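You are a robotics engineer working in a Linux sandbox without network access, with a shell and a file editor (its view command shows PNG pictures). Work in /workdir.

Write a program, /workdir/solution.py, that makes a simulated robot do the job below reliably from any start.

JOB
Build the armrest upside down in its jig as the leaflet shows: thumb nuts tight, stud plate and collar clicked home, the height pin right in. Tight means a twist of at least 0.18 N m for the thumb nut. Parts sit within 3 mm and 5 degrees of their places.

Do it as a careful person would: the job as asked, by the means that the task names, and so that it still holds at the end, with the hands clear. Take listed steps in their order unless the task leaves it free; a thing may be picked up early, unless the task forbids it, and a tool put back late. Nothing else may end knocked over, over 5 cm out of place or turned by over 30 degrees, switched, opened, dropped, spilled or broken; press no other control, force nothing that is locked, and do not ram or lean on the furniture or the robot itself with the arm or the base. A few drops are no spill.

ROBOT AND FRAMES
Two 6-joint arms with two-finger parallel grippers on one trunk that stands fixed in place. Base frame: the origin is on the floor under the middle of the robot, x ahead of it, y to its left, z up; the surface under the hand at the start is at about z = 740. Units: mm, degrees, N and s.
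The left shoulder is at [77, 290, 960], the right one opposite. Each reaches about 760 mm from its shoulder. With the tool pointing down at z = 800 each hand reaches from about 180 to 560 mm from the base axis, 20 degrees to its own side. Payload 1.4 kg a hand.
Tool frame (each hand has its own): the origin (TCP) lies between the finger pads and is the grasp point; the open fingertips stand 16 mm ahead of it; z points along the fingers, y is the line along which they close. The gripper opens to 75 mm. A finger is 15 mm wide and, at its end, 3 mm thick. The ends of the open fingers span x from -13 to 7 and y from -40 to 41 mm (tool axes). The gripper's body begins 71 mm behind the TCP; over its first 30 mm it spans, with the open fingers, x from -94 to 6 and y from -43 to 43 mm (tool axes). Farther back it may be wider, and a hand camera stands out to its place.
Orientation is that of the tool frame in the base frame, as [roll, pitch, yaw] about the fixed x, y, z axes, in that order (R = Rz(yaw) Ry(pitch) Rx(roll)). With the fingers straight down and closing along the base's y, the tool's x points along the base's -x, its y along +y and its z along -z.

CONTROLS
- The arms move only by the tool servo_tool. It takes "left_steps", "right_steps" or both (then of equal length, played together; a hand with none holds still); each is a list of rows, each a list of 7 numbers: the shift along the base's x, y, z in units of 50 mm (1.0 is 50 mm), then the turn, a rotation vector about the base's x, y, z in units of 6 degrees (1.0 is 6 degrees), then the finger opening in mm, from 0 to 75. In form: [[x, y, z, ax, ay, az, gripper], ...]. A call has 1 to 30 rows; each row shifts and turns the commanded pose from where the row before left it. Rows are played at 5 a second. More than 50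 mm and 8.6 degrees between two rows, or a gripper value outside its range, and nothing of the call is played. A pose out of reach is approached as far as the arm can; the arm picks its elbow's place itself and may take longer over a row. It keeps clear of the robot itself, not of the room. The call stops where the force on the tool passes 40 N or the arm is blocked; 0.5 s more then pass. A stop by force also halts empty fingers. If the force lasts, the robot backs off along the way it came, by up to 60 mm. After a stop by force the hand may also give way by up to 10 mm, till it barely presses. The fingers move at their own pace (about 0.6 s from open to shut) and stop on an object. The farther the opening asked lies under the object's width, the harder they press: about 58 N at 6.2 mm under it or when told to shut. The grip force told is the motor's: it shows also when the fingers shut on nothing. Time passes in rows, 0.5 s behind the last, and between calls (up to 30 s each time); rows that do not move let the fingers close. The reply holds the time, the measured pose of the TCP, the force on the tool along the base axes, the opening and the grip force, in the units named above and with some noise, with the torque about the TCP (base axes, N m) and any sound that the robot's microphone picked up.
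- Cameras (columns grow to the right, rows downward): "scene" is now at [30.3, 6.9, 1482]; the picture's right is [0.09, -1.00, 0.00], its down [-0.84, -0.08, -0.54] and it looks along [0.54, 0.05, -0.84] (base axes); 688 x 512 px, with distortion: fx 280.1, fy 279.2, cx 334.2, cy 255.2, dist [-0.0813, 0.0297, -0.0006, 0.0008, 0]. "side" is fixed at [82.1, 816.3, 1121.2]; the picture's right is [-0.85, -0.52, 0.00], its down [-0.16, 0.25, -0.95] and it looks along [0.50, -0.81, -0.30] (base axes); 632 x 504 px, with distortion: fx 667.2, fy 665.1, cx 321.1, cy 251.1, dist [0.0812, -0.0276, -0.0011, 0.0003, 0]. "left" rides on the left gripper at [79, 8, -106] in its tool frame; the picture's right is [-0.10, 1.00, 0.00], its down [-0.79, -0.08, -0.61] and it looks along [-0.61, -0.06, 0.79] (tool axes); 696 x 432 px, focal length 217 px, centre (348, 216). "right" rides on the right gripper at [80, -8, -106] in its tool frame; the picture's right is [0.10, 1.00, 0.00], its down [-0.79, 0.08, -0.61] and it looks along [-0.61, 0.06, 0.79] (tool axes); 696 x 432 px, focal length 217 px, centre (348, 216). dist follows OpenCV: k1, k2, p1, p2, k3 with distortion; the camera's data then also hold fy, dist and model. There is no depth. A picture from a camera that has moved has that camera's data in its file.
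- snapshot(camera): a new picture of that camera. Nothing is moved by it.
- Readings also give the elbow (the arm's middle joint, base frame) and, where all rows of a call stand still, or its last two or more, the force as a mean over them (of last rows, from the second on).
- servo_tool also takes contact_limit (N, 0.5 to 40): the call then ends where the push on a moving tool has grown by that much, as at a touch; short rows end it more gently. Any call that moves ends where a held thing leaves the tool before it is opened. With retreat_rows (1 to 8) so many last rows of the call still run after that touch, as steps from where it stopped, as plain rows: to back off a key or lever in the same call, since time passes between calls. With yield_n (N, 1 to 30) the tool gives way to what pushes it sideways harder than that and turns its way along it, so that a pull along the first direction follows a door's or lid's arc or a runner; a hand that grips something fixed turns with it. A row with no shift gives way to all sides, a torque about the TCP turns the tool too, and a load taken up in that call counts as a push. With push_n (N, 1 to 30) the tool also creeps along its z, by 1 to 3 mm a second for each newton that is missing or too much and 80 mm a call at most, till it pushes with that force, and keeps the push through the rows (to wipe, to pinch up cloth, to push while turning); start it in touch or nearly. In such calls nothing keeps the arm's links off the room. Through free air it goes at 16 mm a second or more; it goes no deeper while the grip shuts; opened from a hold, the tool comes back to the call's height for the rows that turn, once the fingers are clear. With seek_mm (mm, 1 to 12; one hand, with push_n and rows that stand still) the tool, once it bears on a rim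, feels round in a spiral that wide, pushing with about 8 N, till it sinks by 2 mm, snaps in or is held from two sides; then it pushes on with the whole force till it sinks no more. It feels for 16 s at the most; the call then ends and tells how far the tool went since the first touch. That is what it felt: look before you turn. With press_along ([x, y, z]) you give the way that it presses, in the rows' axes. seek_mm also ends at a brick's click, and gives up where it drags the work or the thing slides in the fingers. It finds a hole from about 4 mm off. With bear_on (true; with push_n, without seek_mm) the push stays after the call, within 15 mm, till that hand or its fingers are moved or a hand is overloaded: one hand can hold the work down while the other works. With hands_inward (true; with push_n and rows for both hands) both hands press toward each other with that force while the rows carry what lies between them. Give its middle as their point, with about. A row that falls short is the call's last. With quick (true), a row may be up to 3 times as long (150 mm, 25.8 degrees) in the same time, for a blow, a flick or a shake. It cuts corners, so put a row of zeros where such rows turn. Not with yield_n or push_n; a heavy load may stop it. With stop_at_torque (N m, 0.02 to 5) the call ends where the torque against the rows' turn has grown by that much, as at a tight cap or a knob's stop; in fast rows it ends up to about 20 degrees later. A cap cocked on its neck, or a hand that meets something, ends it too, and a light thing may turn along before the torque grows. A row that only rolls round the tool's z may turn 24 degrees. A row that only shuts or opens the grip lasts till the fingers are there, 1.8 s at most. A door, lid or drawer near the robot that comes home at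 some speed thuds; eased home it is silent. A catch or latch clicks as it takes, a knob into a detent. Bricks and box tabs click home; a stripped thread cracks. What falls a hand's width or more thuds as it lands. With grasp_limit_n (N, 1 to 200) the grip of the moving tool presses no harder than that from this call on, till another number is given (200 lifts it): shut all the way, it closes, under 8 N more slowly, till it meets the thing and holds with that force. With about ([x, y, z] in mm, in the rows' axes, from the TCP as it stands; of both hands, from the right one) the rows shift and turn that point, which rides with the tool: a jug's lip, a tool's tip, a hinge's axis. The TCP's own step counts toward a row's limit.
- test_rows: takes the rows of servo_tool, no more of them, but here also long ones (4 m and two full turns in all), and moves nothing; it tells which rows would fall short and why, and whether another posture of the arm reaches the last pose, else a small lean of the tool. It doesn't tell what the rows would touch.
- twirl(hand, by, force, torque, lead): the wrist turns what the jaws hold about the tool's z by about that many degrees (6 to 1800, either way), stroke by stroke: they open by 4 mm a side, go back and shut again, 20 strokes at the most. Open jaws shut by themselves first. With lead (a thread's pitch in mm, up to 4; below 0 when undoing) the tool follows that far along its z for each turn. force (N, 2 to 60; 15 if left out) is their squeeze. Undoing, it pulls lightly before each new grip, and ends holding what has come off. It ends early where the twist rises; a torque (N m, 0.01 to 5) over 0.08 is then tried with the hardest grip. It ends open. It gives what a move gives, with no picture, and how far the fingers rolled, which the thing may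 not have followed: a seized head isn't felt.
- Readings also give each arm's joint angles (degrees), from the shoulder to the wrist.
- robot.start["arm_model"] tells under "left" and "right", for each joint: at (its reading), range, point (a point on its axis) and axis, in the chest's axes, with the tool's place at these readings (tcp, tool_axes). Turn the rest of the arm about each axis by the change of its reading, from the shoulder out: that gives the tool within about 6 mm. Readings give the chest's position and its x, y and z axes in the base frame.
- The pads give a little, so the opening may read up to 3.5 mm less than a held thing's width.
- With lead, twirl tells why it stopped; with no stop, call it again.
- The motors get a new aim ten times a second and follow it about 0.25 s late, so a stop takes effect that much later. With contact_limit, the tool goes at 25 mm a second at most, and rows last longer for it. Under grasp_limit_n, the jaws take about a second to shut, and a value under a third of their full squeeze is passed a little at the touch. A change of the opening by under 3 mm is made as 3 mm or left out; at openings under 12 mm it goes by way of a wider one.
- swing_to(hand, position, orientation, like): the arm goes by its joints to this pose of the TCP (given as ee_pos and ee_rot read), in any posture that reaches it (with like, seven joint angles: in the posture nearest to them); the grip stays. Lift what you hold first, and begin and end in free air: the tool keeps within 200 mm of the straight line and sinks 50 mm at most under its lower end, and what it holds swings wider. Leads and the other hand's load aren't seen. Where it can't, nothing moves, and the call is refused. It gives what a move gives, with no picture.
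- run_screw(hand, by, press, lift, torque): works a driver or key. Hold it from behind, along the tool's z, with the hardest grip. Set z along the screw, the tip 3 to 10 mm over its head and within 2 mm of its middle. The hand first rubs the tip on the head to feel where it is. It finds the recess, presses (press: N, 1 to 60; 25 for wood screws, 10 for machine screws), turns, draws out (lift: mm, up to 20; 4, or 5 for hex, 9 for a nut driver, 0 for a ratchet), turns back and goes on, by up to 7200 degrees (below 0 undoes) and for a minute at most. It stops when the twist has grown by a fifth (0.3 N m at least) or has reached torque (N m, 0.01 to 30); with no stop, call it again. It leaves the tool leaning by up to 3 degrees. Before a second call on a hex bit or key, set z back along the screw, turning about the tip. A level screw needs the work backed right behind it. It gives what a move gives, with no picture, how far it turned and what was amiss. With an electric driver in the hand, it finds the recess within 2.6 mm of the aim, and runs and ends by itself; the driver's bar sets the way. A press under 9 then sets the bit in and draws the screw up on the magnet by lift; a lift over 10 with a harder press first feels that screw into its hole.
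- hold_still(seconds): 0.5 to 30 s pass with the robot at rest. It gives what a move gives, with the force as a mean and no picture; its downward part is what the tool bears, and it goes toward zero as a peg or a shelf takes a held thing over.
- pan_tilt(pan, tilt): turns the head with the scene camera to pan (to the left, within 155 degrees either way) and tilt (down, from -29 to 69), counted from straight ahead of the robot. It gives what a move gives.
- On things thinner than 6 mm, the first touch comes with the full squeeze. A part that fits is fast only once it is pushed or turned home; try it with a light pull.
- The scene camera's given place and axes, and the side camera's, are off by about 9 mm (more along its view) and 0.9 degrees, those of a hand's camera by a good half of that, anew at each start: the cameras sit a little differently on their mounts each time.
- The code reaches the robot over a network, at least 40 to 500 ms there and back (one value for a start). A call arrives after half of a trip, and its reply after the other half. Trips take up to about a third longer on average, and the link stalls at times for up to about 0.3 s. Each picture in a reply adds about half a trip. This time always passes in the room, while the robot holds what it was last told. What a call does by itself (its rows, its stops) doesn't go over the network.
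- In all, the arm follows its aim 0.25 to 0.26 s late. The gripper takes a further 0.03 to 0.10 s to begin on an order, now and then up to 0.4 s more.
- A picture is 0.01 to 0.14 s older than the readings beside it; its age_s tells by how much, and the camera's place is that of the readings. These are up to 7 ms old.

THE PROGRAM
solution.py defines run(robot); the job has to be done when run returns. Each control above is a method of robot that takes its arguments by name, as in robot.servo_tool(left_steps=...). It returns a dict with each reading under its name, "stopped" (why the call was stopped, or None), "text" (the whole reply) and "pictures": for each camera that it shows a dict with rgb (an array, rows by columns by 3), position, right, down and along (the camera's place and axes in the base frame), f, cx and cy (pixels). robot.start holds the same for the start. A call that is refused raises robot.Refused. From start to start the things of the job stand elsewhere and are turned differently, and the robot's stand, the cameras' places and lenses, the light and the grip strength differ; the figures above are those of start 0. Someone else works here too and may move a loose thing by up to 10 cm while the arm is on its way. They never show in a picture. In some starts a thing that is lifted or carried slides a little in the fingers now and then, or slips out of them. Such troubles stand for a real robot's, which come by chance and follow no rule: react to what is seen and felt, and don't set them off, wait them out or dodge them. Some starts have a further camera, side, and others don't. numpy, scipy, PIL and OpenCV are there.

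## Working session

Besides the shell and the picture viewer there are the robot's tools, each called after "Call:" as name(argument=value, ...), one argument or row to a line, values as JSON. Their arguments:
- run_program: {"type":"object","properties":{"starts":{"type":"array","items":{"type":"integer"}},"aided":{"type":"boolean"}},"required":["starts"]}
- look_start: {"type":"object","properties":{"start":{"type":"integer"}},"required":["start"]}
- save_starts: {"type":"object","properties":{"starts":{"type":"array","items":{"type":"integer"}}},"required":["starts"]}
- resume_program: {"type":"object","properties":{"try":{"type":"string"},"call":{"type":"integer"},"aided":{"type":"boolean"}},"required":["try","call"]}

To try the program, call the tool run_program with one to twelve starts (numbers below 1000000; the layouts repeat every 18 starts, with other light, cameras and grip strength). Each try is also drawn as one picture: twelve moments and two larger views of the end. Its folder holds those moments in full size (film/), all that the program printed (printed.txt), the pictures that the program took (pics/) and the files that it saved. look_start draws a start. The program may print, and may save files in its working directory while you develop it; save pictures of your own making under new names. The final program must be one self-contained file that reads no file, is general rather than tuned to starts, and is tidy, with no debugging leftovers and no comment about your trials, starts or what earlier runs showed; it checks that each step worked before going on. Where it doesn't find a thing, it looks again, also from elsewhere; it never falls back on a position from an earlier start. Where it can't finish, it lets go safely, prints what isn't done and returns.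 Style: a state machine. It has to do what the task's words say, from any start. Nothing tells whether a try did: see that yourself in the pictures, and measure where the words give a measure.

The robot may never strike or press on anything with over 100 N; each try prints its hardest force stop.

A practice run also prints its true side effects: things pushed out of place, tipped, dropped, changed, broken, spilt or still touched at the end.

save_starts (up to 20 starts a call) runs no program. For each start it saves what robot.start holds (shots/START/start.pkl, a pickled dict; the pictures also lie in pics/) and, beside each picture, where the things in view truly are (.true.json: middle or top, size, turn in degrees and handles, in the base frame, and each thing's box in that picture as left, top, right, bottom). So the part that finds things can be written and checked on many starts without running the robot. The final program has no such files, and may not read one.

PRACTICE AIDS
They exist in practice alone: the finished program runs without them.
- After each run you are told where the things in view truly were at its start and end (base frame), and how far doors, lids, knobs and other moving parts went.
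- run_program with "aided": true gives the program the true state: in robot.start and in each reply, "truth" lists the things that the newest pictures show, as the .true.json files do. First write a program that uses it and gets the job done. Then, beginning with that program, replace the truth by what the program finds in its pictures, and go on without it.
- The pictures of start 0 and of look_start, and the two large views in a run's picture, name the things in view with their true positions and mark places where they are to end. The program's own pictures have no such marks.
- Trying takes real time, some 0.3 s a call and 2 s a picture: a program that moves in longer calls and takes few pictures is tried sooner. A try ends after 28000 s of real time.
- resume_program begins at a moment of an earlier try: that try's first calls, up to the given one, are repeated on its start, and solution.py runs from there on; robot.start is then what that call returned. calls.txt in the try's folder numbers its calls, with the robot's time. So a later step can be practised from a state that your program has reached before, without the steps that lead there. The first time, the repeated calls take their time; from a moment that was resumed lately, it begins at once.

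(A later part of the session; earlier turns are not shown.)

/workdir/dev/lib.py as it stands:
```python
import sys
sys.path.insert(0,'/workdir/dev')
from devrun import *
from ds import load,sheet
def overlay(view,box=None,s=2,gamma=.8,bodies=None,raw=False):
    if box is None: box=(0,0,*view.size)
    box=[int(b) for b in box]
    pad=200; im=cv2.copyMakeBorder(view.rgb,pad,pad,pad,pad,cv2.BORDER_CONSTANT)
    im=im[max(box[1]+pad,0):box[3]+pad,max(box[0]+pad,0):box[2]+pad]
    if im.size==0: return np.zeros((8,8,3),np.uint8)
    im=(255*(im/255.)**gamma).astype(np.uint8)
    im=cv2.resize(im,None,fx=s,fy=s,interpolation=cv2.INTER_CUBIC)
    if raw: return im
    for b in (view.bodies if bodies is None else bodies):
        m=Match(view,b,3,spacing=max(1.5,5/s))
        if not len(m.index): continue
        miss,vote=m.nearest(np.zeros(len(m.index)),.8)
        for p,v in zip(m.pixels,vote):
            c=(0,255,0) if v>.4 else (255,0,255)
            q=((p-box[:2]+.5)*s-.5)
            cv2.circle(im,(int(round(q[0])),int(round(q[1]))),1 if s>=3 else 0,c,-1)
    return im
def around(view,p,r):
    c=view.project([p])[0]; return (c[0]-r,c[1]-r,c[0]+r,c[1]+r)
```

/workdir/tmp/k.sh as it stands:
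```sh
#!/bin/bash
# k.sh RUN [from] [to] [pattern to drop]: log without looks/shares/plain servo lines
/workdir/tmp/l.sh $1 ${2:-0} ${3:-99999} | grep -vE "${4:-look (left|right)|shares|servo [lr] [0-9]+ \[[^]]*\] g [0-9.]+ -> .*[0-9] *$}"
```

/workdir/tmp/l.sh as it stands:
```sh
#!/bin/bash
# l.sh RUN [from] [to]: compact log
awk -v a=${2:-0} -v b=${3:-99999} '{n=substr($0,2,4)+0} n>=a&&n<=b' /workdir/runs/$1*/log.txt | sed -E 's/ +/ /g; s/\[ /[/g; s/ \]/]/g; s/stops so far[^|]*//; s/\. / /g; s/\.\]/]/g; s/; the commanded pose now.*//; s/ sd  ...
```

```bash
cd /workdir && cat src/30_vision.py src/40_world.py; cat tmp/v.py tmp/c.py
```

```text
# ---------------------------------------------------------------- pictures

def spread(mm, degrees):
    """Covariance of a pose from its standard deviations."""
    return np.diag(np.r_[np.broadcast_to(mm, 3), np.broadcast_to(degrees, 3)].astype(float) ** 2)


def upright_spread(pose, across, up, lean, yaw):
    """Covariance, in a pose's own axes, of deviations given along and about the bench's axes."""
    back = np.kron(np.eye(2), pose[:3, :3].T)
    return back @ spread((across, across, up), (lean, lean, yaw)) @ back.T


def slip_spread(hold, mm, degrees):
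    """Covariance, in a held part's own axes, of its sliding and turning between the finger pads."""
    back = inv(shift(z=-6) @ hold)
    adjoint = np.kron(np.eye(2), back[:3, :3])
    adjoint[:3, 3:] = np.radians(np.cross(back[:3, 3], back[:3, :3].T).T)
    return adjoint @ spread((mm, 0.2 + 0.1 * mm, mm), (0.25 * degrees, degrees, 0.25 * degrees)) @ adjoint.T


def camera_pose(picture):
    """The camera's pose in the base frame as the picture gives it."""
    u, _, v = np.linalg.svd(np.c_[picture["right"], picture["down"], picture["along"]])
    return frame(u @ v, picture["position"])


class Node:
    """An uncertain pose; its covariance is in its own axes."""

    def __init__(self, pose, cov=None):
        self.pose = pose
        self.cov = cov


def chain_pose(chain):
    pose = np.eye(4)
    for node in chain:
        pose = pose @ node.pose
    return pose


class Body:
    """A shape at the end of a chain of nodes."""

    def __init__(self, shape, chain, trust=1.0, blur=0.0):
        self.shape, self.chain = shape, chain
        self.trust = trust  # weight of its edges in a fit; 0 for something that is only in the way
        self.blur = blur  # mm by which it is taken larger when it hides other things

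    @property
    def pose(self):
        return chain_pose(self.chain)


class View:
    """A picture, the chain of nodes to its camera, and the bodies that stood in it."""

    def __init__(self, picture, chain, bodies=()):
        self.chain, self.bodies = chain, list(bodies)
        self.focal = np.array([picture["f"], picture.get("fy", picture["f"])], float)
        self.middle = np.array([picture["cx"], picture["cy"]], float) - 0.5
        self.rgb = np.asarray(picture["rgb"])[..., :3]
        self.size = np.array(self.rgb.shape[1::-1])
        if "dist" in picture:
            lens = np.array([[self.focal[0], 0, self.middle[0]], [0, self.focal[1], self.middle[1]], [0, 0, 1]])
            maps = cv2.initUndistortRectifyMap(lens, np.array(picture["dist"], float), None, lens,
                                               tuple(self.size), cv2.CV_32FC1)
            self.rgb = cv2.remap(self.rgb, *maps, cv2.INTER_CUBIC, borderMode=cv2.BORDER_REPLICATE)
        self.smooth = cv2.GaussianBlur(self.rgb.astype(np.float32), (0, 0), 0.6)

    @property
    def pose(self):
        return chain_pose(self.chain)

    def without(self, parts):
        """The same picture with some parts only in the way."""
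        view, doubtful = copy.copy(self), [part.body for part in parts]
        view.bodies = [Body(body.shape, body.chain, 0, 1) if body in doubtful else body for body in self.bodies]
        return view

    def pixels(self, seen):
        """Pixels of points given in the camera's axes."""
        return seen[..., :2] / np.maximum(seen[..., 2:], 1.0) * self.focal + self.middle

    def project(self, points):
        return self.pixels(carry(inv(self.pose), points))

    def inside(self, pixels, margin=3):
        return np.all((pixels > margin) & (pixels < self.size - 1 - margin), -1)

    def on_plane(self, pixels, height):
        """Where the rays through pixels meet a level plane."""
        pose = self.pose
        rays = np.c_[(np.atleast_2d(pixels) - self.middle) / self.focal, np.ones(len(np.atleast_2d(pixels)))]
        rays = rays @ pose[:3, :3].T
        return pose[:3, 3] + rays * ((height - pose[2, 3]) / np.minimum(rays[:, 2], -1e-3))[:, None]

    def hidden(self, points, skip=None):
        """Which points (world frame) the bodies hide."""
        eye = self.pose[:3, 3]
        hidden = np.zeros(len(points), bool)
        for body in self.bodies:
            if body is not skip and not hidden.all():
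                back = inv(body.pose)
                todo = np.flatnonzero(~hidden)
                hidden[todo] = body.shape.hides(carry(back, points[todo]), carry(back, [eye])[0], body.blur - 0.2)
        return hidden

    def outline(self, body, spacing=3.0):
        """Numbers and weights of the body's edge samples that show in this picture."""
        shape, local = body.shape, inv(self.pose) @ body.pose
        eye = inv(local)[:3, 3]
        index = shape.facing(eye)
        seen = carry(local, shape.points[index])
        pixels = self.pixels(seen)
        tip = self.pixels(seen + shape.tangent[index] @ local[:3, :3].T * shape.length[index, None])
        drawn = np.linalg.norm(tip - pixels, axis=1) * ((seen[:, 2] > 20) & self.inside(pixels))
        total = np.floor(np.cumsum(np.minimum(drawn, spacing)) / spacing)
        keep = np.diff(total, prepend=0) > 0
        index, weight = index[keep], np.maximum(drawn[keep], spacing)
        keep = ~shape.hides(shape.points[index], eye)
        index, weight = index[keep], weight[keep]
        keep = ~self.hidden(carry(body.pose, shape.points[index]), skip=body)
        return index[keep], np.minimum(weight[keep], 6.0)

    def contrast(self, pixels, normals, reach):
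        """Strength of the edges met along each normal, at whole pixels from -reach to reach."""
        steps = np.arange(-reach - 0.5, reach + 1)
        line = pixels[:, None] + steps[:, None] * normals[:, None]
        across = np.c_[-normals[:, 1], normals[:, 0]][:, None]
        colour = sum(cv2.remap(self.smooth, (line + k * across).astype(np.float32), None, cv2.INTER_LINEAR,
                               borderMode=cv2.BORDER_REPLICATE) for k in (-1.3, 0, 1.3)) / 3
        change = np.diff(colour, axis=1)
        grey = change.mean(2, keepdims=True)
        slope = np.sqrt(grey[..., 0] ** 2 + 2.0 * np.mean((change - grey) ** 2, 2))
        level = colour.mean(2)
        level = np.minimum.reduce([np.roll(level, k, 1) for k in (-2, -1, 0, 1)])[:, :-1]
        return slope, 1.0 + 0.02 * level


class Match:
    """The edges found near one body's outline in one picture."""

    def __init__(self, view, body, reach, spacing=3.0):
        self.view, self.body, self.reach = view, body, reach
        self.index, self.weight = view.outline(body, spacing)
        if not len(self.index):
            return
        local = inv(view.pose) @ body.pose
        seen = carry(local, body.shape.points[self.index])
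        self.pixels = view.pixels(seen)
        scale = view.focal[0] / np.linalg.norm(seen, axis=1)
        self.worth = self.weight * body.trust / (np.maximum(25, 30 * scale) * (0.42 ** 2 + (0.2 * scale) ** 2))
        along = unit(view.pixels(seen + 0.1 * body.shape.tangent[self.index] @ local[:3, :3].T) - self.pixels)
        self.normals = np.c_[along[:, 1], -along[:, 0]]
        slope, noise = view.contrast(self.pixels, self.normals, reach + 1)
        before, here, after = slope[:, :-2], slope[:, 1:-1], slope[:, 2:]
        peak = (here >= before) & (here > after)
        self.place = np.arange(-reach, reach + 1) + peak * 0.5 * (before - after) / np.minimum(before - 2 * here + after, -1e-6)
        ratio = (here / noise[:, 1:-1]) ** 2
        self.strength = peak * ratio / (ratio + 2.0) * np.minimum(1, 0.5 + here / (cv2.dilate(here, np.ones((1, 7))) + 1e-6)) ** 2

    def linear(self):
        """Offsets of the outline along the normals since matching, and their derivatives by node."""
        view, body = self.view, self.body
        back = inv(view.pose)
        seen = carry(back @ body.pose, body.shape.points[self.index])
        offset = np.sum((view.pixels(seen) - self.pixels) * self.normals, 1)
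        scaled = self.normals * view.focal / seen[:, 2:]
        self.push = np.c_[scaled, -np.sum(scaled * seen[:, :2], 1) / seen[:, 2]]
        slopes = {}
        for chain, other, sign in ((body.chain, view.chain, 1), (view.chain, body.chain, -1)):
            pose = back
            for node in chain:
                pose = pose @ node.pose
                if node not in other:
                    moment = np.radians(np.cross(seen - pose[:3, 3], self.push))
                    slopes[node] = sign * np.c_[self.push @ pose[:3, :3], moment @ pose[:3, :3]]
        return offset, slopes

    def nearest(self, offset, width):
        """For each sample the miss to the likeliest edge, and how much that edge counts."""
        miss = self.place - offset[:, None]
        vote = self.strength * np.exp(-0.5 * (miss / width) ** 2)
        best = vote.argmax(1)[:, None]
        return np.take_along_axis(miss, best, 1)[:, 0], np.take_along_axis(vote, best, 1)[:, 0]

    def field(self, width):
        """The best vote at every whole offset, less what any offset would get."""
        grid = np.arange(-self.reach, self.reach + 1)
        vote = self.strength.copy()
        for k in range(1, int(2.5 * width) + 1):
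            faded = self.strength * np.exp(-0.5 * (k / width) ** 2)
            vote[:, k:] = np.maximum(vote[:, k:], faded[:, :-k])
            vote[:, :-k] = np.maximum(vote[:, :-k], faded[:, k:])
        return (vote - vote.mean(1, keepdims=True)) * (np.abs(grid) < self.reach)


class Fit:
    """Adjusts some nodes until the outlines of the bodies lie on the edges in the pictures."""

    def __init__(self, views, nodes):
        self.views, self.nodes = views, list(nodes)
        self.prior = [node.pose.copy() for node in self.nodes]
        self.prior_cov = np.zeros((6 * len(self.nodes),) * 2)
        for k, node in enumerate(self.nodes):
            self.prior_cov[6 * k:6 * k + 6, 6 * k:6 * k + 6] = node.cov
        self.prior_info = np.linalg.inv(self.prior_cov)
        self.cov = self.prior_cov

    def matches(self, reach, spacing=3.0):
        free = set(self.nodes)
        found = [Match(view, body, reach, spacing) for view in self.views for body in view.bodies
                 if body.trust and free & (set(view.chain) ^ set(body.chain))]
        return [match for match in found if len(match.index)]

    def jacobian(self, match):
        offset, slopes = match.linear()
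        return offset, np.hstack([slopes.get(node, np.zeros((len(offset), 6))) for node in self.nodes])

    def strain(self):
        return np.concatenate([to_twist(inv(prior) @ node.pose) for prior, node in zip(self.prior, self.nodes)])

    def apply(self, step):
        for node, twist in zip(self.nodes, step.reshape(-1, 6)):
            node.pose = node.pose @ from_twist(twist)

    def capture(self, reach, tries=1500):
        """Random search within the priors, for outlines that may be many pixels off."""
        matches = self.matches(reach, spacing=8.0)
        if not matches:
            return
        slopes = np.vstack([self.jacobian(match)[1] for match in matches]).astype(np.float32)
        weight = np.concatenate([match.weight * match.body.trust for match in matches]).astype(np.float32)
        first = np.arange(len(weight)) * (2 * reach + 1) + reach
        dice, strain = np.random.default_rng(0), self.strain()
        root = np.linalg.cholesky(self.prior_cov)
        cloud = dice.standard_normal((tries, len(root))) @ root.T * dice.uniform(0.3, 1.3, (tries, 1))
        for width in np.geomspace(max(reach / 7, 1.5), 1.2, 6):
            field = np.vstack([match.field(width) for match in matches]).astype(np.float32).ravel()
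            offsets = np.clip(np.rint(cloud.astype(np.float32) @ slopes.T), -reach, reach).astype(np.int32)
            total = cloud + strain
            score = field[first + offsets] @ weight - 4 * np.sum(total @ self.prior_info * total, 1)
            best = cloud[np.argsort(-score)[:tries // 30]]
            pick = dice.integers(len(best), size=(3, tries // 2))
            cloud = np.vstack([best, best[pick[0] // 3] + dice.uniform(0.1, 0.7, (tries // 2, 1)) * (best[pick[1]] - best[pick[2]])])
        self.apply(best[0])

    def settle(self, rounds=((5, (2.5, 1.8, 1.3)), (3, (1.2, 0.9, 0.8)))):
        """Gauss-Newton steps; each round looks for the edges anew within its reach."""
        for reach, widths in rounds:
            matches = self.matches(reach)
            for width in widths:
                info = self.prior_info.copy()
                pull = -self.prior_info @ self.strain()
                for match in matches:
                    offset, slopes = self.jacobian(match)
                    miss, vote = match.nearest(offset, width)
                    weight = vote * match.worth
                    info += slopes.T @ (weight[:, None] * slopes)
                    pull += slopes.T @ (weight * miss)
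                self.cov = np.linalg.inv(info)
                self.apply(self.cov @ pull)
        return self

    def cov_of(self, node):
        k = 6 * self.nodes.index(node)
        return self.cov[k:k + 6, k:k + 6]


def support(views, body):
    """Pixels of the body's outline that show in the views, and the share of them that lies on edges."""
    shown = found = 0.0
    for view in views:
        match = Match(view, body, 3)
        if len(match.index):
            shown += match.weight.sum()
            found += match.weight @ match.nearest(np.zeros(len(match.index)), 0.8)[1]
    return shown, found / max(shown, 1.0)
# ---------------------------------------------------------------- what is known of the bench

class Probe:
    """Something that rides with the tool, ready to be tested against other bodies."""

    def __init__(self, points, height):
        self.points, self.height = points, height
        self.middle = (points.min(0) + points.max(0)) / 2
        self.radius = np.linalg.norm(points - self.middle, axis=1).max()

    @classmethod
    def of_hand(cls, side, gap):
        return cls(hand_points(side, gap), lambda points, limit: hand_height(side, gap, points, limit))

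    @classmethod
    def of_shape(cls, shape, pose=np.eye(4)):
        return cls(carry(pose, shape.cloud), lambda points, limit: shape.height(carry(inv(pose), points), limit))

    def clearance(self, poses, bodies, limit=20.0):
        """The least distance to the bodies at each pose, up to a limit."""
        least = np.full(len(poses), float(limit))
        for body in bodies:
            shape, local = body.shape, inv(body.pose) @ poses
            middles = carry(local, [self.middle])[:, 0]
            near = np.flatnonzero(shape.height(middles, self.radius + limit) < self.radius + limit)
            for first in range(0, len(near), 48):
                some = near[first:first + 48]
                least[some] = np.minimum(least[some], shape.height(carry(local[some], self.points), limit).min(1))
                reach = np.linalg.norm(shape.cloud - middles[some, None], axis=2) < self.radius + limit
                cloud = shape.cloud[reach.any(0)]
                if len(cloud):
                    least[some] = np.minimum(least[some], self.height(carry(inv(local[some]), cloud), limit).min(1))
        return least


class Part:
    """One loose part; it has a body while it is known where it lies."""

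    def __init__(self, kind):
        self.kind = kind
        self.body = None
        self.seated = False
        self.traces = []  # poses near which it is to be sought while it has no body

    @property
    def node(self):
        return self.body.chain[-1]

    @property
    def pose(self):
        return self.body.pose

    @property
    def middle(self):
        return carry(self.pose, [self.kind.shape.centre])[0]

    def put(self, pose, cov):
        self.body = Body(self.kind.shape, [Node(pose, cov)])

    def lose(self, *traces):
        self.traces = ([self.pose] if self.body else []) + list(traces)
        self.body, self.seated = None, False


class World:
    """The bench with all that stands on it, in the bench frame."""

    def __init__(self, base, leaflet):
        self.base = base
        self.bench = Body(BENCH, [])
        self.rests = Body(RESTS, [], trust=0, blur=1)
        self.room = Body(ROOM, [])
        self.stand = Body(STAND, [Node(base)], trust=0, blur=8)
        self.leaflet = Body(LEAFLET, [Node(leaflet)], trust=0, blur=3)
        self.unknown = []
        self.parts = [Part(kind) for kind in KINDS]

    def doubt(self, spots, height):
        """Keeps the arms off a stretch of the bench on which something may lie."""
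        low, high = spots.min(0) - 40, spots.max(0) + 40
        self.unknown = [Body(Shape([box((low[0], high[0]), (low[1], high[1]), (0, height))], step=2000), [])]

    def lying(self, but=()):
        return [part for part in self.parts if part.body and part not in but]

    def in_sight(self):
        return [self.bench, self.rests, self.leaflet, self.stand] + [part.body for part in self.lying()]

    def obstacles(self, but=()):
        return ([self.room, self.bench, self.rests, self.leaflet, self.stand] + self.unknown
                + [part.body for part in self.lying(but)])


def log_colour(rgb):
    return np.log(np.asarray(rgb, np.float32) + 4)


def find_bench(picture):
    """The world with the robot's base and the leaflet in their places, from a scene picture."""
    camera = Node(camera_pose(picture), spread(9, 1))
    view, cell, half = View(picture, [camera]), 8.0, 60
    ground = grid(np.arange(-500, 1500, cell), np.arange(-1200, 1200, cell), TABLE_HEIGHT + BOARD).reshape(250, 300, 3)
    colour = log_colour(view.smooth)
    warmth = cv2.remap(colour[..., 0] - colour[..., 2], view.project(ground).astype(np.float32), None,
                       cv2.INTER_LINEAR, borderMode=cv2.BORDER_REPLICATE)
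    warmth = np.clip(warmth, *np.percentile(warmth, (5, 99))).astype(np.float32)
    patch = grid(*2 * [np.arange(-half, half + 1) * cell], BOARD / 2).reshape(2 * half + 1, 2 * half + 1, 3)
    best = []
    for yaw in np.arange(-90, 91, 3.0):
        height = BENCH.height(patch @ rot(Z, yaw), 60)
        wood, around = height <= 0, (height > 4) & (height < 50)
        template = wood / wood.sum() - around / around.sum()
        score = cv2.matchTemplate(warmth, template.astype(np.float32), cv2.TM_CCORR)
        middles = ground[half:-half, half:-half]
        score -= np.maximum(np.linalg.norm(middles[..., :2], axis=2) - 650, 0) * 1e-3
        i, j = np.unravel_index(score.argmax(), score.shape)
        best.append((score[i, j], yaw, *middles[i, j, :2]))
    _, yaw, x, y = max(best)
    bench = Node(frame(rot(Z, yaw), (x, y, TABLE_HEIGHT)), spread((8, 8, 0.01), (0.01, 0.01, 2)))
    view.bodies = [Body(BENCH, [bench])]
    fit = Fit([view], [camera, bench])
    fit.capture(8)
    fit.settle()
    if support([view], view.bodies[0])[1] < 0.3:
        return None
    places = grid(np.arange(130, 281, 8), np.arange(-180, 181, 6), np.arange(-12, 13, 3))
    poses = bench.pose @ frame(rot(Z, places[:, 2]), places * [1, 1, 0])
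    leaflet = Node(poses[Evidence(view).score(LEAFLET, poses, 0).argmax()], spread((8, 8, 0.1), (0.05, 0.05, 2)))
    view.bodies = [Body(LEAFLET, [leaflet])]
    Fit([view], [leaflet]).settle()
    return World(inv(bench.pose), inv(bench.pose) @ leaflet.pose)
import sys,glob; sys.path.insert(0,'dev')
from lib import *
# usage: v.py run n[,n..] [scale] [x0,y0,x1,y1] [raw]
run=glob.glob(f'runs/{sys.argv[1]}*')[0]; s=float(sys.argv[3]) if len(sys.argv)>3 else 1
box=eval(sys.argv[4]) if len(sys.argv)>4 and sys.argv[4]!='-' else None
ims=[]; cv2.imwrite("tmp/a.png",np.zeros((8,8,3),np.uint8))
for n in sys.argv[2].split(','):
    v=undump(f'{run}/views/{int(n):04d}.pkl')
    for raw in ([True,False] if 'both' in sys.argv else ['raw' in sys.argv]):
        im=overlay(v,box,s,raw=raw).copy(); cv2.putText(im,n,(4,14),0,.5,(255,255,0),1); ims.append(im)
cols=max(1,min(len(ims),1500//ims[0].shape[1]))
while len(ims)%cols: ims.append(0*ims[0])
cv2.imwrite('tmp/a.png',np.vstack([np.hstack(ims[i:i+cols]) for i in range(0,len(ims),cols)])[...,::-1])
import sys,glob; sys.path.insert(0,'dev')
from lib import *
# c.py run scale gamma n:x0,y0,x1,y1[:o] ...
run=glob.glob(f'runs/{sys.argv[1]}*')[0]; s=float(sys.argv[2]); g=float(sys.argv[3]); ims=[]
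for a in sys.argv[4:]:
    a=a.split(':'); v=undump(f'{run}/views/{int(a[0]):04d}.pkl')
    im=overlay(v,eval(a[1]),s,gamma=g,raw=len(a)<3).copy(); cv2.putText(im,a[0],(4,14),0,.5,(255,255,0),1); ims.append(im)
H=max(i.shape[0] for i in ims)
cv2.imwrite('tmp/a.png',np.hstack([cv2.copyMakeBorder(i,0,H-i.shape[0],0,4,0) for i in ims])[...,::-1])
```

```bash
cd /workdir && tmp/l.sh 021_start12 185 191 | cut -c1-260; echo ......; tmp/k.sh 021_start12 213 285 | cut -c1-250
```

```text
[185 371 76] look left q0.58 miss [0.81 0.29 -0.26 0.57 -0.11 0.14]
[185 371 76] confirm stud plate 0.82 [1.53 0.6 0.95 -0.88 0.05 0.38] [([508.0, 49.0, 796.0], -90.0, 0)]
[185 371 76] == STATE choose stud plate
[185 371 77] == STATE pick glide strip
[185 371 77] pick cost 4.943845589571682
[185 371 77] take glide strip left open 50.0 way [-0.04 -0.5 0.86] 30.0 grasp [18.5 0 15.53 0 150 0] skew 0
[186 373 77] servo l 1 [0 0 0 0 0 0] g 50.0 -> [504.4 51.9 840.4] F [2.8 -0.8 -1.3] T [-0.02 0.03 0.02] gap 50.4 0.0 
[187 377 77] servo l 14 [101.78 277.29 -39.46 48.47 -0.94 10.76] g 50.0 -> [607 327.1 802.5] F [-5.1 -0.5 1.1] T [-0.05 -0.05 -0.04] gap 50.4 0.1 
[188 377 78] look left q0.69 miss [0.05 7.04 0.49 -0.02 0.3 -0.09]
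[188 377 78] steer [1.83 5.98 -2.31 0.48 0.44 -0.51]
[189 379 78] servo l 2 [5.84 9 -11.43 0.54 0.62 -0.18] g 50.0 -> [621.9 337 801.5] F [-4.6 -1.1 9.1] T [-0.04 -0.21 -0.04] gap 50.4 0.1 
[190 380 78] servo l 1 [-8.42 -1.58 -10.02 -0.08 2.64 -0.5] g 50.0 -> [619.3 337.3 793.5] F [-5.3 0.7 -2.8] T [0.02 -0.03 0.03] gap 50.4 0.1 | stopped in row 1 (left hand): the force on the tool passe
[190 380 78] TROUBLE the left hand was stopped: stopped in row 1 (left hand): the force on the tool passed its limit at 40 N (the readings are from after the stop); the commanded pose is now the measu
[190 380 78] == STATE recover glide strip
[191 381 78] servo l 1 [0.04 -0.06 5.96 -0 -0.13 -0] g 50.0 -> [622.5 337.8 805.6] F [2.6 -1 -1] T [0.02 -0.02 0.01] gap 50.4 0.1 
......
[213 408 82] == STATE deliver glide strip
[216 418 83] steer [-1.74 0.41 -1.52 0.54 -0.33 0.28]
[216 418 83] == STATE insert glide strip
[219 421 83] steer [0.45 -0.48 0.7 0.05 -0.17 -0.19]
[222 423 84] steer [0.27 -0.48 0.09 -0.03 -0.16 -0.2]
[224 426 84] SLIP 0.9514681190495551
[224 426 84] lack [-0.78 -0.81 31.65 -0.36 -0.08 0.62] [([511.0, 50.0, 824.0], 85.0, 3)]
[225 443 84] servo l 5 [0 0 0 0 0 0] g 0.0 {'push_n': 8.0, 'seek_mm': 3} -> [507 33.9 841.7] F [2 -1.1 9.8] T [0.58 0.03 -0.04] gap 35.1 58.3 the left tool went since the first touch: [-1.2, -0.3, -0.
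[226 443 84] SLIP 2.1056642560723806
[226 443 84] lack [-1.98 -0.37 31.8 -2.45 0.74 0.44] [([510.0, 49.0, 824.0], 85.0, 2)]
[227 445 84] servo l 5 [0 0 0 0 0 0] g 0.0 {'push_n': 1} -> [505.8 34.7 843.2] F [2.8 -1.7 2.5] T [-0.24 -0.05 0.02] gap 35.1 57.8 
[230 447 84] SLIP 0.9795753263412303
[230 447 84] steer [-3.78 2.88 0.25 -0.64 -2.01 -0.26]
[233 450 84] steer [-0.87 -0.62 0.31 0.2 -0.23 -0.2]
[236 452 85] steer [-0.13 0 -0.26 0.04 -0.09 0.09]
[238 455 85] lack [-0.25 -0.02 31.38 0.21 0.73 0.24] [([509.0, 50.0, 824.0], 85.0, 4)]
[239 472 85] servo l 5 [0 0 0 0 0 0] g 0.0 {'push_n': 8.0, 'seek_mm': 3} -> [506 31.8 841.9] F [4.5 -0.6 11] T [0.7 0.07 -0.05] gap 35.1 57.5 the left tool went since the first touch: [0.7, -0.4, 0.0]
[240 472 85] SLIP 1.62197488163679
[240 472 85] lack [-0.82 -1.12 30.84 -2.34 1.35 1.3] [([510.0, 50.0, 824.0], 86.0, 2)]
[241 474 85] servo l 5 [0 0 0 0 0 0] g 0.0 {'push_n': 1} -> [504 32.2 843] F [-2 1 3.9] T [-0.16 -0.03 0.01] gap 35.1 57.6 
[244 476 85] steer [-2.34 1.25 0.47 -0.48 -0.68 0.16]
[247 479 85] steer [-0.8 0.32 1.4 -0.28 -0.28 -0.14]
[250 482 86] steer [0.09 0.09 -0.69 -0.01 -0.18 -0.01]
[252 484 86] lack [-3.4 -1.97 30.77 -0.58 1.56 0.1] [([511.0, 47.0, 824.0], 84.0, 3)]
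[253 502 86] servo l 5 [0 0 0 0 0 0] g 0.0 {'push_n': 8.0, 'seek_mm': 3} -> [509.5 30.1 841.3] F [-1 2.7 8.6] T [-0.04 0.05 0.03] gap 35.1 58.0 the left tool went since the first touch: [2.2, 0.0, 0.0
[254 502 86] SLIP 1.8379919601302785
[254 502 86] lack [-3.7 -4.14 29.9 -1.23 2 0.71] [([513.0, 47.0, 824.0], 85.0, 3)]
[255 504 86] servo l 5 [0 0 0 0 0 0] g 0.0 {'push_n': 1} -> [509.3 30.5 843.1] F [-2.2 0.6 2.8] T [-0.24 0 0] gap 35.1 58.2 
[258 506 86] steer [-2.25 -0.72 0.96 0.16 -0.77 -0.51]
[261 508 87] SLIP 0.9215470894412847
[261 508 87] steer [-0.99 2.77 0.26 -0.59 -1.99 0.15]
[264 511 87] steer [1.35 -1.14 -2.08 0.11 -0.28 0.23]
[267 513 87] steer [-1.94 0.31 0.87 -0.24 -0.34 -0.13]
[270 516 87] steer [-0.29 -0.27 0.43 0.15 -0.02 0.04]
[272 518 88] lack [-2.34 -1.92 30.3 -0.72 0.97 0.02] [([511.0, 48.0, 824.0], 84.0, 3)]
[273 532 88] servo l 5 [0 0 0 0 0 0] g 0.0 {'push_n': 8.0, 'seek_mm': 3} -> [510.8 31.2 838.8] F [0.2 0.1 1.2] T [0.16 0 0.01] gap 35.1 58.1 the left tool went since the first touch: [3.0, 0.3, -5.4] 
[274 532 88] SLIP 3.748169945533875
[274 532 88] lack [-1.33 -4.75 24.97 -0.71 -1.4 0.66] [([514.0, 48.0, 819.0], 85.0, 5)]
[275 536 88] servo l 18 [0 0 0 0 0 0] g 0.0 {'push_n': 5.0} -> [511 31.1 837.3] F [-1.5 0.6 5.6] T [0.36 0.06 -0.04] gap 35.1 58.6 
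[276 536 88] lack [-1.37 -4.88 24.5 -0.73 -1.32 0.68] [([514.0, 48.0, 819.0], 85.0, 5)]
[277 540 88] servo l 12 [0 0 0 0 0 0] g 0.0 {'push_n': 12.5} -> [510.7 30.6 826.3] F [0.2 3 12.9] T [0.65 0.14 -0.06] gap 35.1 58.0 
[278 540 88] SLIP 8.420617073681958
[278 540 88] lack [-0.29 -5.13 16.18 -0.86 -8.82 0.59] [([514.0, 47.0, 810.0], 85.0, 12)]
[279 543 88] servo l 8 [0 0 0 0 0 0] g 0.0 {'push_n': 1} -> [511.1 30.5 828.8] F [-3.3 1.9 1.3] T [-0.16 0.01 0.03] gap 35.1 57.9 
[281 546 88] == STATE confirm glide strip
[282 546 89] confirm glide strip 0.4 [-1.23 0.03 0.11 -0.22 0.59 -0.16] [([514.0, 47.0, 810.0], 85.0, 12)]
[284 551 89] confirm glide strip 0.27 [-1.05 -0.04 -0.56 -0.4 0.59 0.16] [([514.0, 47.0, 810.0], 85.0, 12)]
[284 551 89] TROUBLE the glide strip is not where it was
[284 551 89] == STATE recover glide strip
[285 551 90] == STATE choose glide strip
[285 551 90] == STATE search glide strip
```

```bash
cd /workdir && tmp/l.sh 021_start12 191 213 | cut -c1-220; python3 tmp/v.py 021_start12 185,188,192,222 1 && cp tmp/a.png tmp/b.png
```

```text
[191 381 78] servo l 1 [0.04 -0.06 5.96 -0 -0.13 -0] g 50.0 -> [622.5 337.8 805.6] F [2.6 -1 -1] T [0.02 -0.02 0.01] gap 50.4 0.1 
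[192 381 78] look left q0.50 miss [1.32 3.99 -0.69 0.09 0.14 0.1]
[192 381 78] == STATE choose glide strip
[192 381 80] == STATE pick glide strip
[192 381 80] pick cost 3.4813477187990216
[192 381 80] take glide strip left open 54.0 way [-0.05 -0.09 0.99] 40.0 grasp [8.86 0.53 16.4 175.55 -7.89 16.42] skew 6.211998236891767
[193 385 80] servo l 1 [0 0 0 0 0 0] g 54.0 -> [619.5 337.4 803.4] F [5.2 0 0.3] T [0.01 0.04 -0.02] gap 54.4 0.1 
[194 392 80] servo l 28 [-7.42 -10.2 13.62 20.09 66.52 -172.18] g 54.0 -> [614 328.1 819.7] F [4 0.3 0.3] T [0.03 -0.02 0.06] gap 54.4 0.1 
[195 392 81] look left q0.71 miss [-1.36 -1.35 0.3 0.1 -0.27 0.03]
[195 392 81] steer [1.78 0.5 -2.49 0.52 0.18 -0.8]
[196 394 81] servo l 2 [0.43 3.59 -24.51 -0.13 -0.41 -0.61] g 54.0 -> [613.5 330.2 793.3] F [6.1 -0.1 -1.8] T [0.05 0.01 0.06] gap 54.4 0.1 
[197 395 81] servo l 1 [1.25 2.09 1.93 0.04 -0.16 0.42] g 54.0 -> [616.8 331 798.4] F [-7.2 -0.3 0.3] T [-0.03 -0.02 0.05] gap 54.4 0.0 
[198 395 81] look left q0.70 miss [0.59 2.23 -1.32 -0.2 -0.05 -0.1]
[198 395 81] steer [0.04 4 -3.37 -0.98 -0.08 0.07]
[199 396 81] servo l 1 [-3.78 1.27 -3.92 0.22 0.94 0.34] g 54.0 -> [612.1 333.1 794.1] F [-5.2 0.9 -0.5] T [0.03 -0.07 0] gap 54.4 0.0 
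[200 397 81] servo l 1 [1.49 -1.66 0.45 0.14 -0.11 -0.05] g 54.0 -> [614.4 331.6 795.1] F [-6.5 1 0] T [-0.03 -0.02 0] gap 54.4 0.0 
[201 397 81] look left q0.71 miss [0.1 0.55 -0.26 0.03 -0.02 -0.02]
[201 397 81] steer [0.8 0.66 -0.44 -0.23 -0.16 -0.08]
[202 399 81] servo l 1 [-0.03 1.3 -14.57 0.29 0.17 0.03] g 54.0 -> [613.3 332.3 779.3] F [-4.5 1 0.8] T [-0.01 -0.01 0] gap 54.4 0.1 
[203 400 81] servo l 1 [1.19 0.68 1.18 0.11 -0.28 0.05] g 54.0 -> [614.3 333.2 778.6] F [2.1 -0.6 -0.2] T [-0.03 0.01 -0.01] gap 54.4 0.0 
[204 400 81] look left q0.69 miss [0.24 0.04 0.68 0.11 0.08 -0.04]
[204 400 81] steer [-0.06 -0.48 2.61 0.07 0.18 -0.03]
[205 401 81] servo l 1 [0.51 -0.49 2.72 -0.21 -0.12 -0.06] g 54.0 -> [613.5 333.1 779.7] F [4.8 -0.2 -0.5] T [0 0 -0.04] gap 54.4 0.0 
[206 402 81] servo l 1 [1.71 -0.92 1.55 -0.25 0 -0.1] g 54.0 -> [617.2 332.5 785.3] F [-6.1 -0.2 0.7] T [0.03 -0.03 0.01] gap 54.4 0.0 
[207 402 81] look left q0.69 miss [0.4 1.23 -1.31 -0.11 0.05 -0.02]
[207 402 81] steer [1.47 3.07 -4.12 -0.66 0.18 -0.16]
[208 404 81] servo l 1 [-2.61 0.4 -8.85 -0.18 0.67 -0.02] g 54.0 -> [614.7 333 778.1] F [1.1 -0.1 0.9] T [0 0.02 0.04] gap 54.4 0.1 
[209 404 81] servo l 1 [0.58 0.79 -0.81 0.27 -0.11 0.04] g 54.0 -> [614 334.4 775.4] F [2.6 -0.9 -0.5] T [-0.01 0.05 0.02] gap 54.4 0.0 
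[209 404 81] at [0.22 -1.58 1.35 0.22 -0.25 -0.08]
[210 406 81] servo l 1 [0 0 0 0 0 0] g 0.0 -> [615.5 334.2 775.7] F [-4.5 0.2 0] T [0.03 -0.03 0] gap 35.5 60.8 
[211 406 82] look left q0.59 miss [0.16 0.72 -0.06 -0.02 0.05 -0.05]
[211 406 82] shares 0.11 0.86 [-0.17 0.02 -0.02 0.03 0.35 -0.02] [-0.48 1 1.32 -0.33 -1.45 -6.27]
[211 406 82] hold [0.99 -0.15 1 -0.38 1.2 -0.69] bias [-0.48 1 1.32 -0.33 -1.45 -6.27]
[212 408 82] servo l 4 [0.45 -0 21.12 0 -0.11 -0] g 0.0 -> [616.1 334.2 795.9] F [-0.1 -0.2 -1] T [0.03 -0.05 0.01] gap 35.5 60.4 
[213 408 82] look left q0.68 miss [0.21 0.69 -0.23 -0.02 0.02 -0.06]
[213 408 82] shares 0.89 0.89 [0.02 0.05 -0.12 -0 0.07 0] [0.03 0.05 -0.3 -0.08 0 -0]
[213 408 82] == STATE deliver glide strip
```

View /workdir/tmp/b.png

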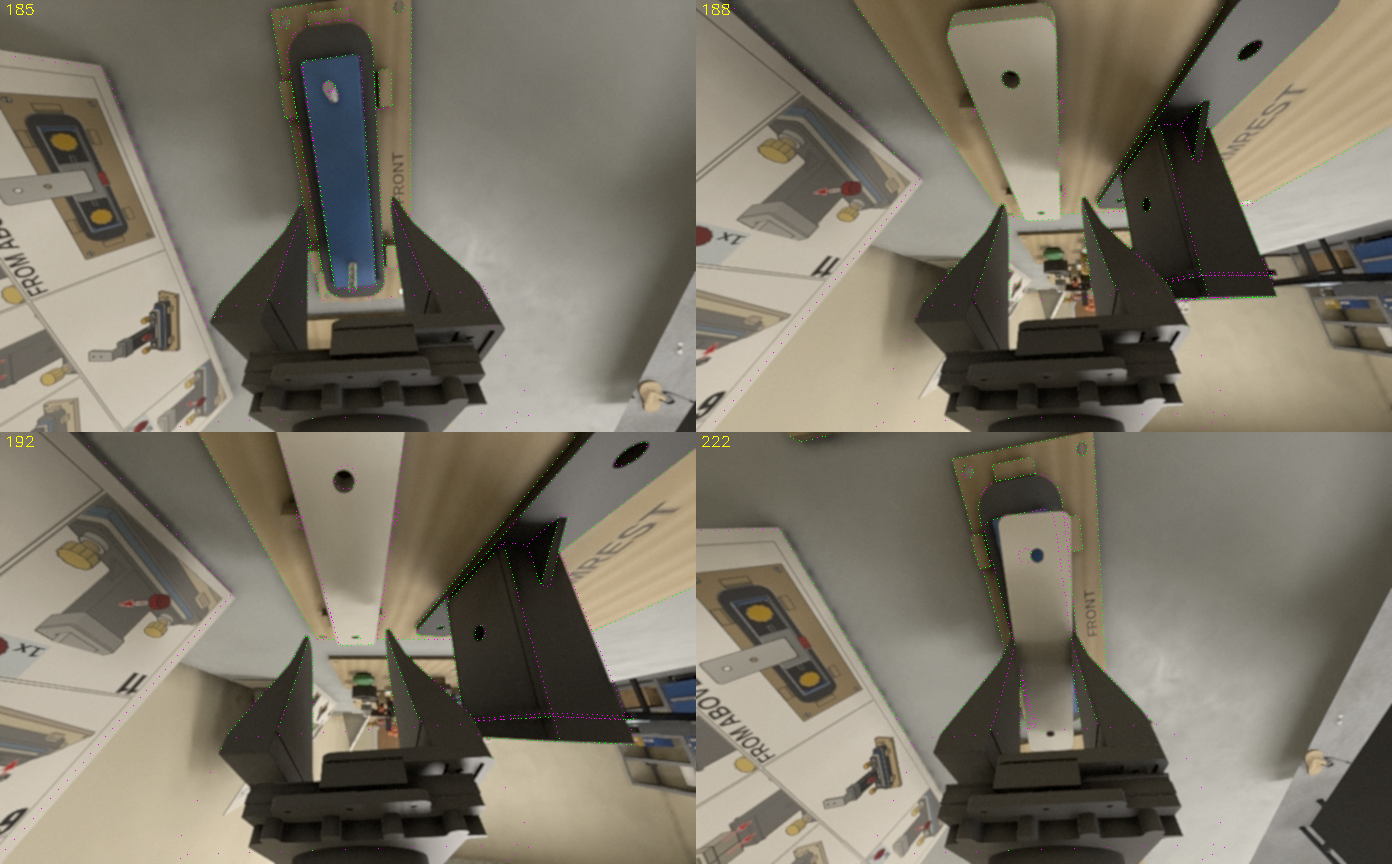

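```bash
cd /workdir && for n in 187 189 190 191; do grep -A14 "^# $n servo" runs/021_start12/raw.txt | grep -v "^right\|^chest\|^head" | cut -c1-330 | grep -v "^# [0-9]* snap" ; done | grep -E "^#|joint|force|stop|elbow|torque" | cut -c1-300; cat src/15_kinematics.py
```

```text
# 187 servo_tool {'left_steps': [[0.174, 0.128, 0.061, 0.156, -0.173, 0.051, 50.0], [0.335, 0.271, 0.128, 0.321, -0.335, 0.105, 50.0], [0.394, 0.365, 0.17, 0.42, -0.397, 0.138, 50.0], [0.363, 0.393, 0.181, 0.439, -0.373, 0.146, 50.0], [0.33, 0.419, 0.192, 0.456, -0.347, 0.155, 50.0], [0.295, 0.442, 
left_contact_force: [-5.1, -0.5, 1.1]
left_torque: [-0.05, -0.05, -0.04]
left_grip_force: 0.1
left_joint angles: [1.5, 70.3, 0.0, 34.9, 68.4, 118.6, 88.6]
left_elbow: [328.9, 292.9, 1048.9]
# 189 servo_tool {'left_steps': [[0.058, 0.09, -0.114, 0.045, 0.052, -0.015, 50.0], [0.058, 0.09, -0.114, 0.045, 0.052, -0.015, 50.0]]} 
left_contact_force: [-4.6, -1.1, 9.1]
left_torque: [-0.04, -0.21, -0.04]
left_grip_force: 0.1
left_joint angles: [0.6, 74.9, 0.0, 26.5, 69.9, 119.2, 87.8]
left_elbow: [335.1, 297.1, 1028.9]
# 190 servo_tool {'left_steps': [[-0.168, -0.032, -0.2, -0.013, 0.441, -0.083, 50.0]]} 
left_contact_force: [-5.3, 0.7, -2.8]
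left_torque: [0.02, -0.03, 0.03]
left_grip_force: 0.1
left_joint angles: [0.9, 75.4, 0.0, 27.4, 69.5, 120.5, 88.3]
left_elbow: [334.9, 295.0, 1027.1]
# 191 servo_tool {'left_steps': [[0.001, -0.001, 0.119, -0.0, -0.021, -0.0, 50.0]]} 
left_contact_force: [2.6, -1.0, -1.0]
left_torque: [0.02, -0.02, 0.01]
left_grip_force: 0.1
left_joint angles: [0.9, 72.7, 0.0, 30.2, 67.8, 120.5, 88.2]
left_elbow: [332.1, 296.0, 1037.9]
# ---------------------------------------------------------------- the arms

SIDES = {"left": 1, "right": -1}
SHOULDER, UPPER_ARM, FOREARM, FOREARM_BEND, WRIST = 20.0, 264.0, 252.2, 13.76, 74.0
STRETCH = UPPER_ARM + FOREARM - 5.0  # nearer to a straight elbow the arm does not follow steadily
WRIST_TO_TCP = np.array([44.0, 0.0, 166.3])
JOINT_RANGE = np.array([[-148, 148], [-88, 118], [2, 175], [-88, 88], [-88, 88], [-118, 118]], float)
DOWN = np.diag([-1.0, 1.0, -1.0])


def arm_base(side):
    return np.array([60.0, 300.0 * SIDES[side], 960.0])


def joints_of(side, reply):
    """The six moving joints: swing, shoulder, elbow, wrist pitch, wrist yaw and roll."""
    read, sign = reply[side + "_joint angles"], -SIDES[side]
    return np.array([sign * read[0], read[1], read[3], read[4], sign * (read[5] - 90), sign * read[6]])


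def pose_of(side, reply):
    return frame(Rotation.from_euler("xyz", reply[side + "_ee_rot"], degrees=True).as_matrix(), reply[side + "_ee_pos"])


def joint_places(side, joints):
    """Shoulder, elbow, wrist pitch joint and wrist centre, for one set of joints or a stack."""
    slope = np.radians(np.cumsum(joints[..., 1:4], -1) - [0, FOREARM_BEND, 0])
    links = np.array([UPPER_ARM, FOREARM, WRIST])
    out = SHOULDER + np.cumsum(np.insert(links * np.sin(slope), 0, 0, -1), -1)
    up = np.cumsum(np.insert(links * np.cos(slope), 0, 0, -1), -1)
    swing = np.radians(joints[..., :1])
    return arm_base(side) + np.stack([out * np.cos(swing), out * np.sin(swing), up], -1)


def tool_pose(side, joints):
    joints = np.asarray(joints, float)
    turn = (rot(Z, joints[..., 0]) @ rot(Y, joints[..., 1:4].sum(-1))
            @ rot(X, joints[..., 4]) @ rot(Z, joints[..., 5]))
    return frame(turn, joint_places(side, joints)[..., 3, :] + turn @ WRIST_TO_TCP)


def solve_joints(side, pose):
    """Joints for tool poses, and how far they keep from their limits (degrees; below 0 out of reach)."""
    turn = pose[..., :3, :3]
    wrist = pose[..., :3, 3] - turn @ WRIST_TO_TCP - arm_base(side)
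    swing = np.degrees(np.arctan2(wrist[..., 1], wrist[..., 0]))
    local = rot(Z, -swing) @ turn
    pitch = np.arctan2(local[..., 0, 2], local[..., 2, 2]) % (2 * np.pi)
    out = np.hypot(wrist[..., 0], wrist[..., 1]) - SHOULDER - WRIST * np.sin(pitch)
    up = wrist[..., 2] - WRIST * np.cos(pitch)
    bend = np.arccos(np.clip((out ** 2 + up ** 2 - UPPER_ARM ** 2 - FOREARM ** 2) / (2 * UPPER_ARM * FOREARM), -1, 1))
    shoulder = np.degrees(np.arctan2(out, up) - np.arctan2(FOREARM * np.sin(bend), UPPER_ARM + FOREARM * np.cos(bend)))
    elbow = np.degrees(bend) + FOREARM_BEND
    joints = np.stack([swing, shoulder, elbow, np.degrees(pitch) - shoulder - elbow,
                       -np.degrees(np.arcsin(np.clip(local[..., 1, 2], -1, 1))),
                       np.degrees(np.arctan2(local[..., 1, 0], local[..., 1, 1]))], -1)
    room = np.minimum(joints - JOINT_RANGE[:, 0], JOINT_RANGE[:, 1] - joints).min(-1)
    return joints, np.minimum(room, STRETCH - np.hypot(out, up))


def twist_of_turns(pose, points, axes):
    """The tool's twist, in its own axes, for one degree about each of some axes (6 by n)."""
    back = np.swapaxes(pose[..., :3, :3], -1, -2)
    moved = np.radians(np.cross(axes, pose[..., None, :3, 3] - points))
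    return np.concatenate([back @ np.swapaxes(moved, -1, -2), back @ np.swapaxes(axes, -1, -2)], -2)


def joint_slopes(side, joints):
    """The tool's twist for one degree of each joint."""
    pose, places = tool_pose(side, joints), joint_places(side, joints)
    swing = rot(Z, joints[..., 0])
    yaw = swing @ rot(Y, joints[..., 1:4].sum(-1))
    axes = np.stack([swing[..., 2]] + 3 * [swing[..., 1]] + [yaw[..., 0], pose[..., :3, 2]], -2)
    points = np.insert(places[..., [0, 1, 2, 3, 3], :], 0, arm_base(side), -2)
    return twist_of_turns(pose, points, axes)


def link_balls(side, joints):
    """Centres and radii of balls that cover the arm from the shoulder to the wrist."""
    shoulder, elbow, pitch, centre = np.moveaxis(joint_places(side, joints), -2, 0)
    back = -(rot(Z, joints[..., 0]) @ rot(Y, joints[..., 1:4].sum(-1)))[..., 0]
    centres = ([shoulder + share * (elbow - shoulder) for share in (0, 0.25, 0.5, 0.75, 1)]
               + [elbow + share * (pitch - elbow) for share in (0.2, 0.4, 0.6, 0.8, 1)]
               + [(pitch + centre) / 2 + 20 * back, centre, centre + 50 * back])
    return np.stack(centres, -2), np.array([55, 45, 45, 45, 50, 70, 60, 50, 45, 45, 48, 42, 40.0])
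```

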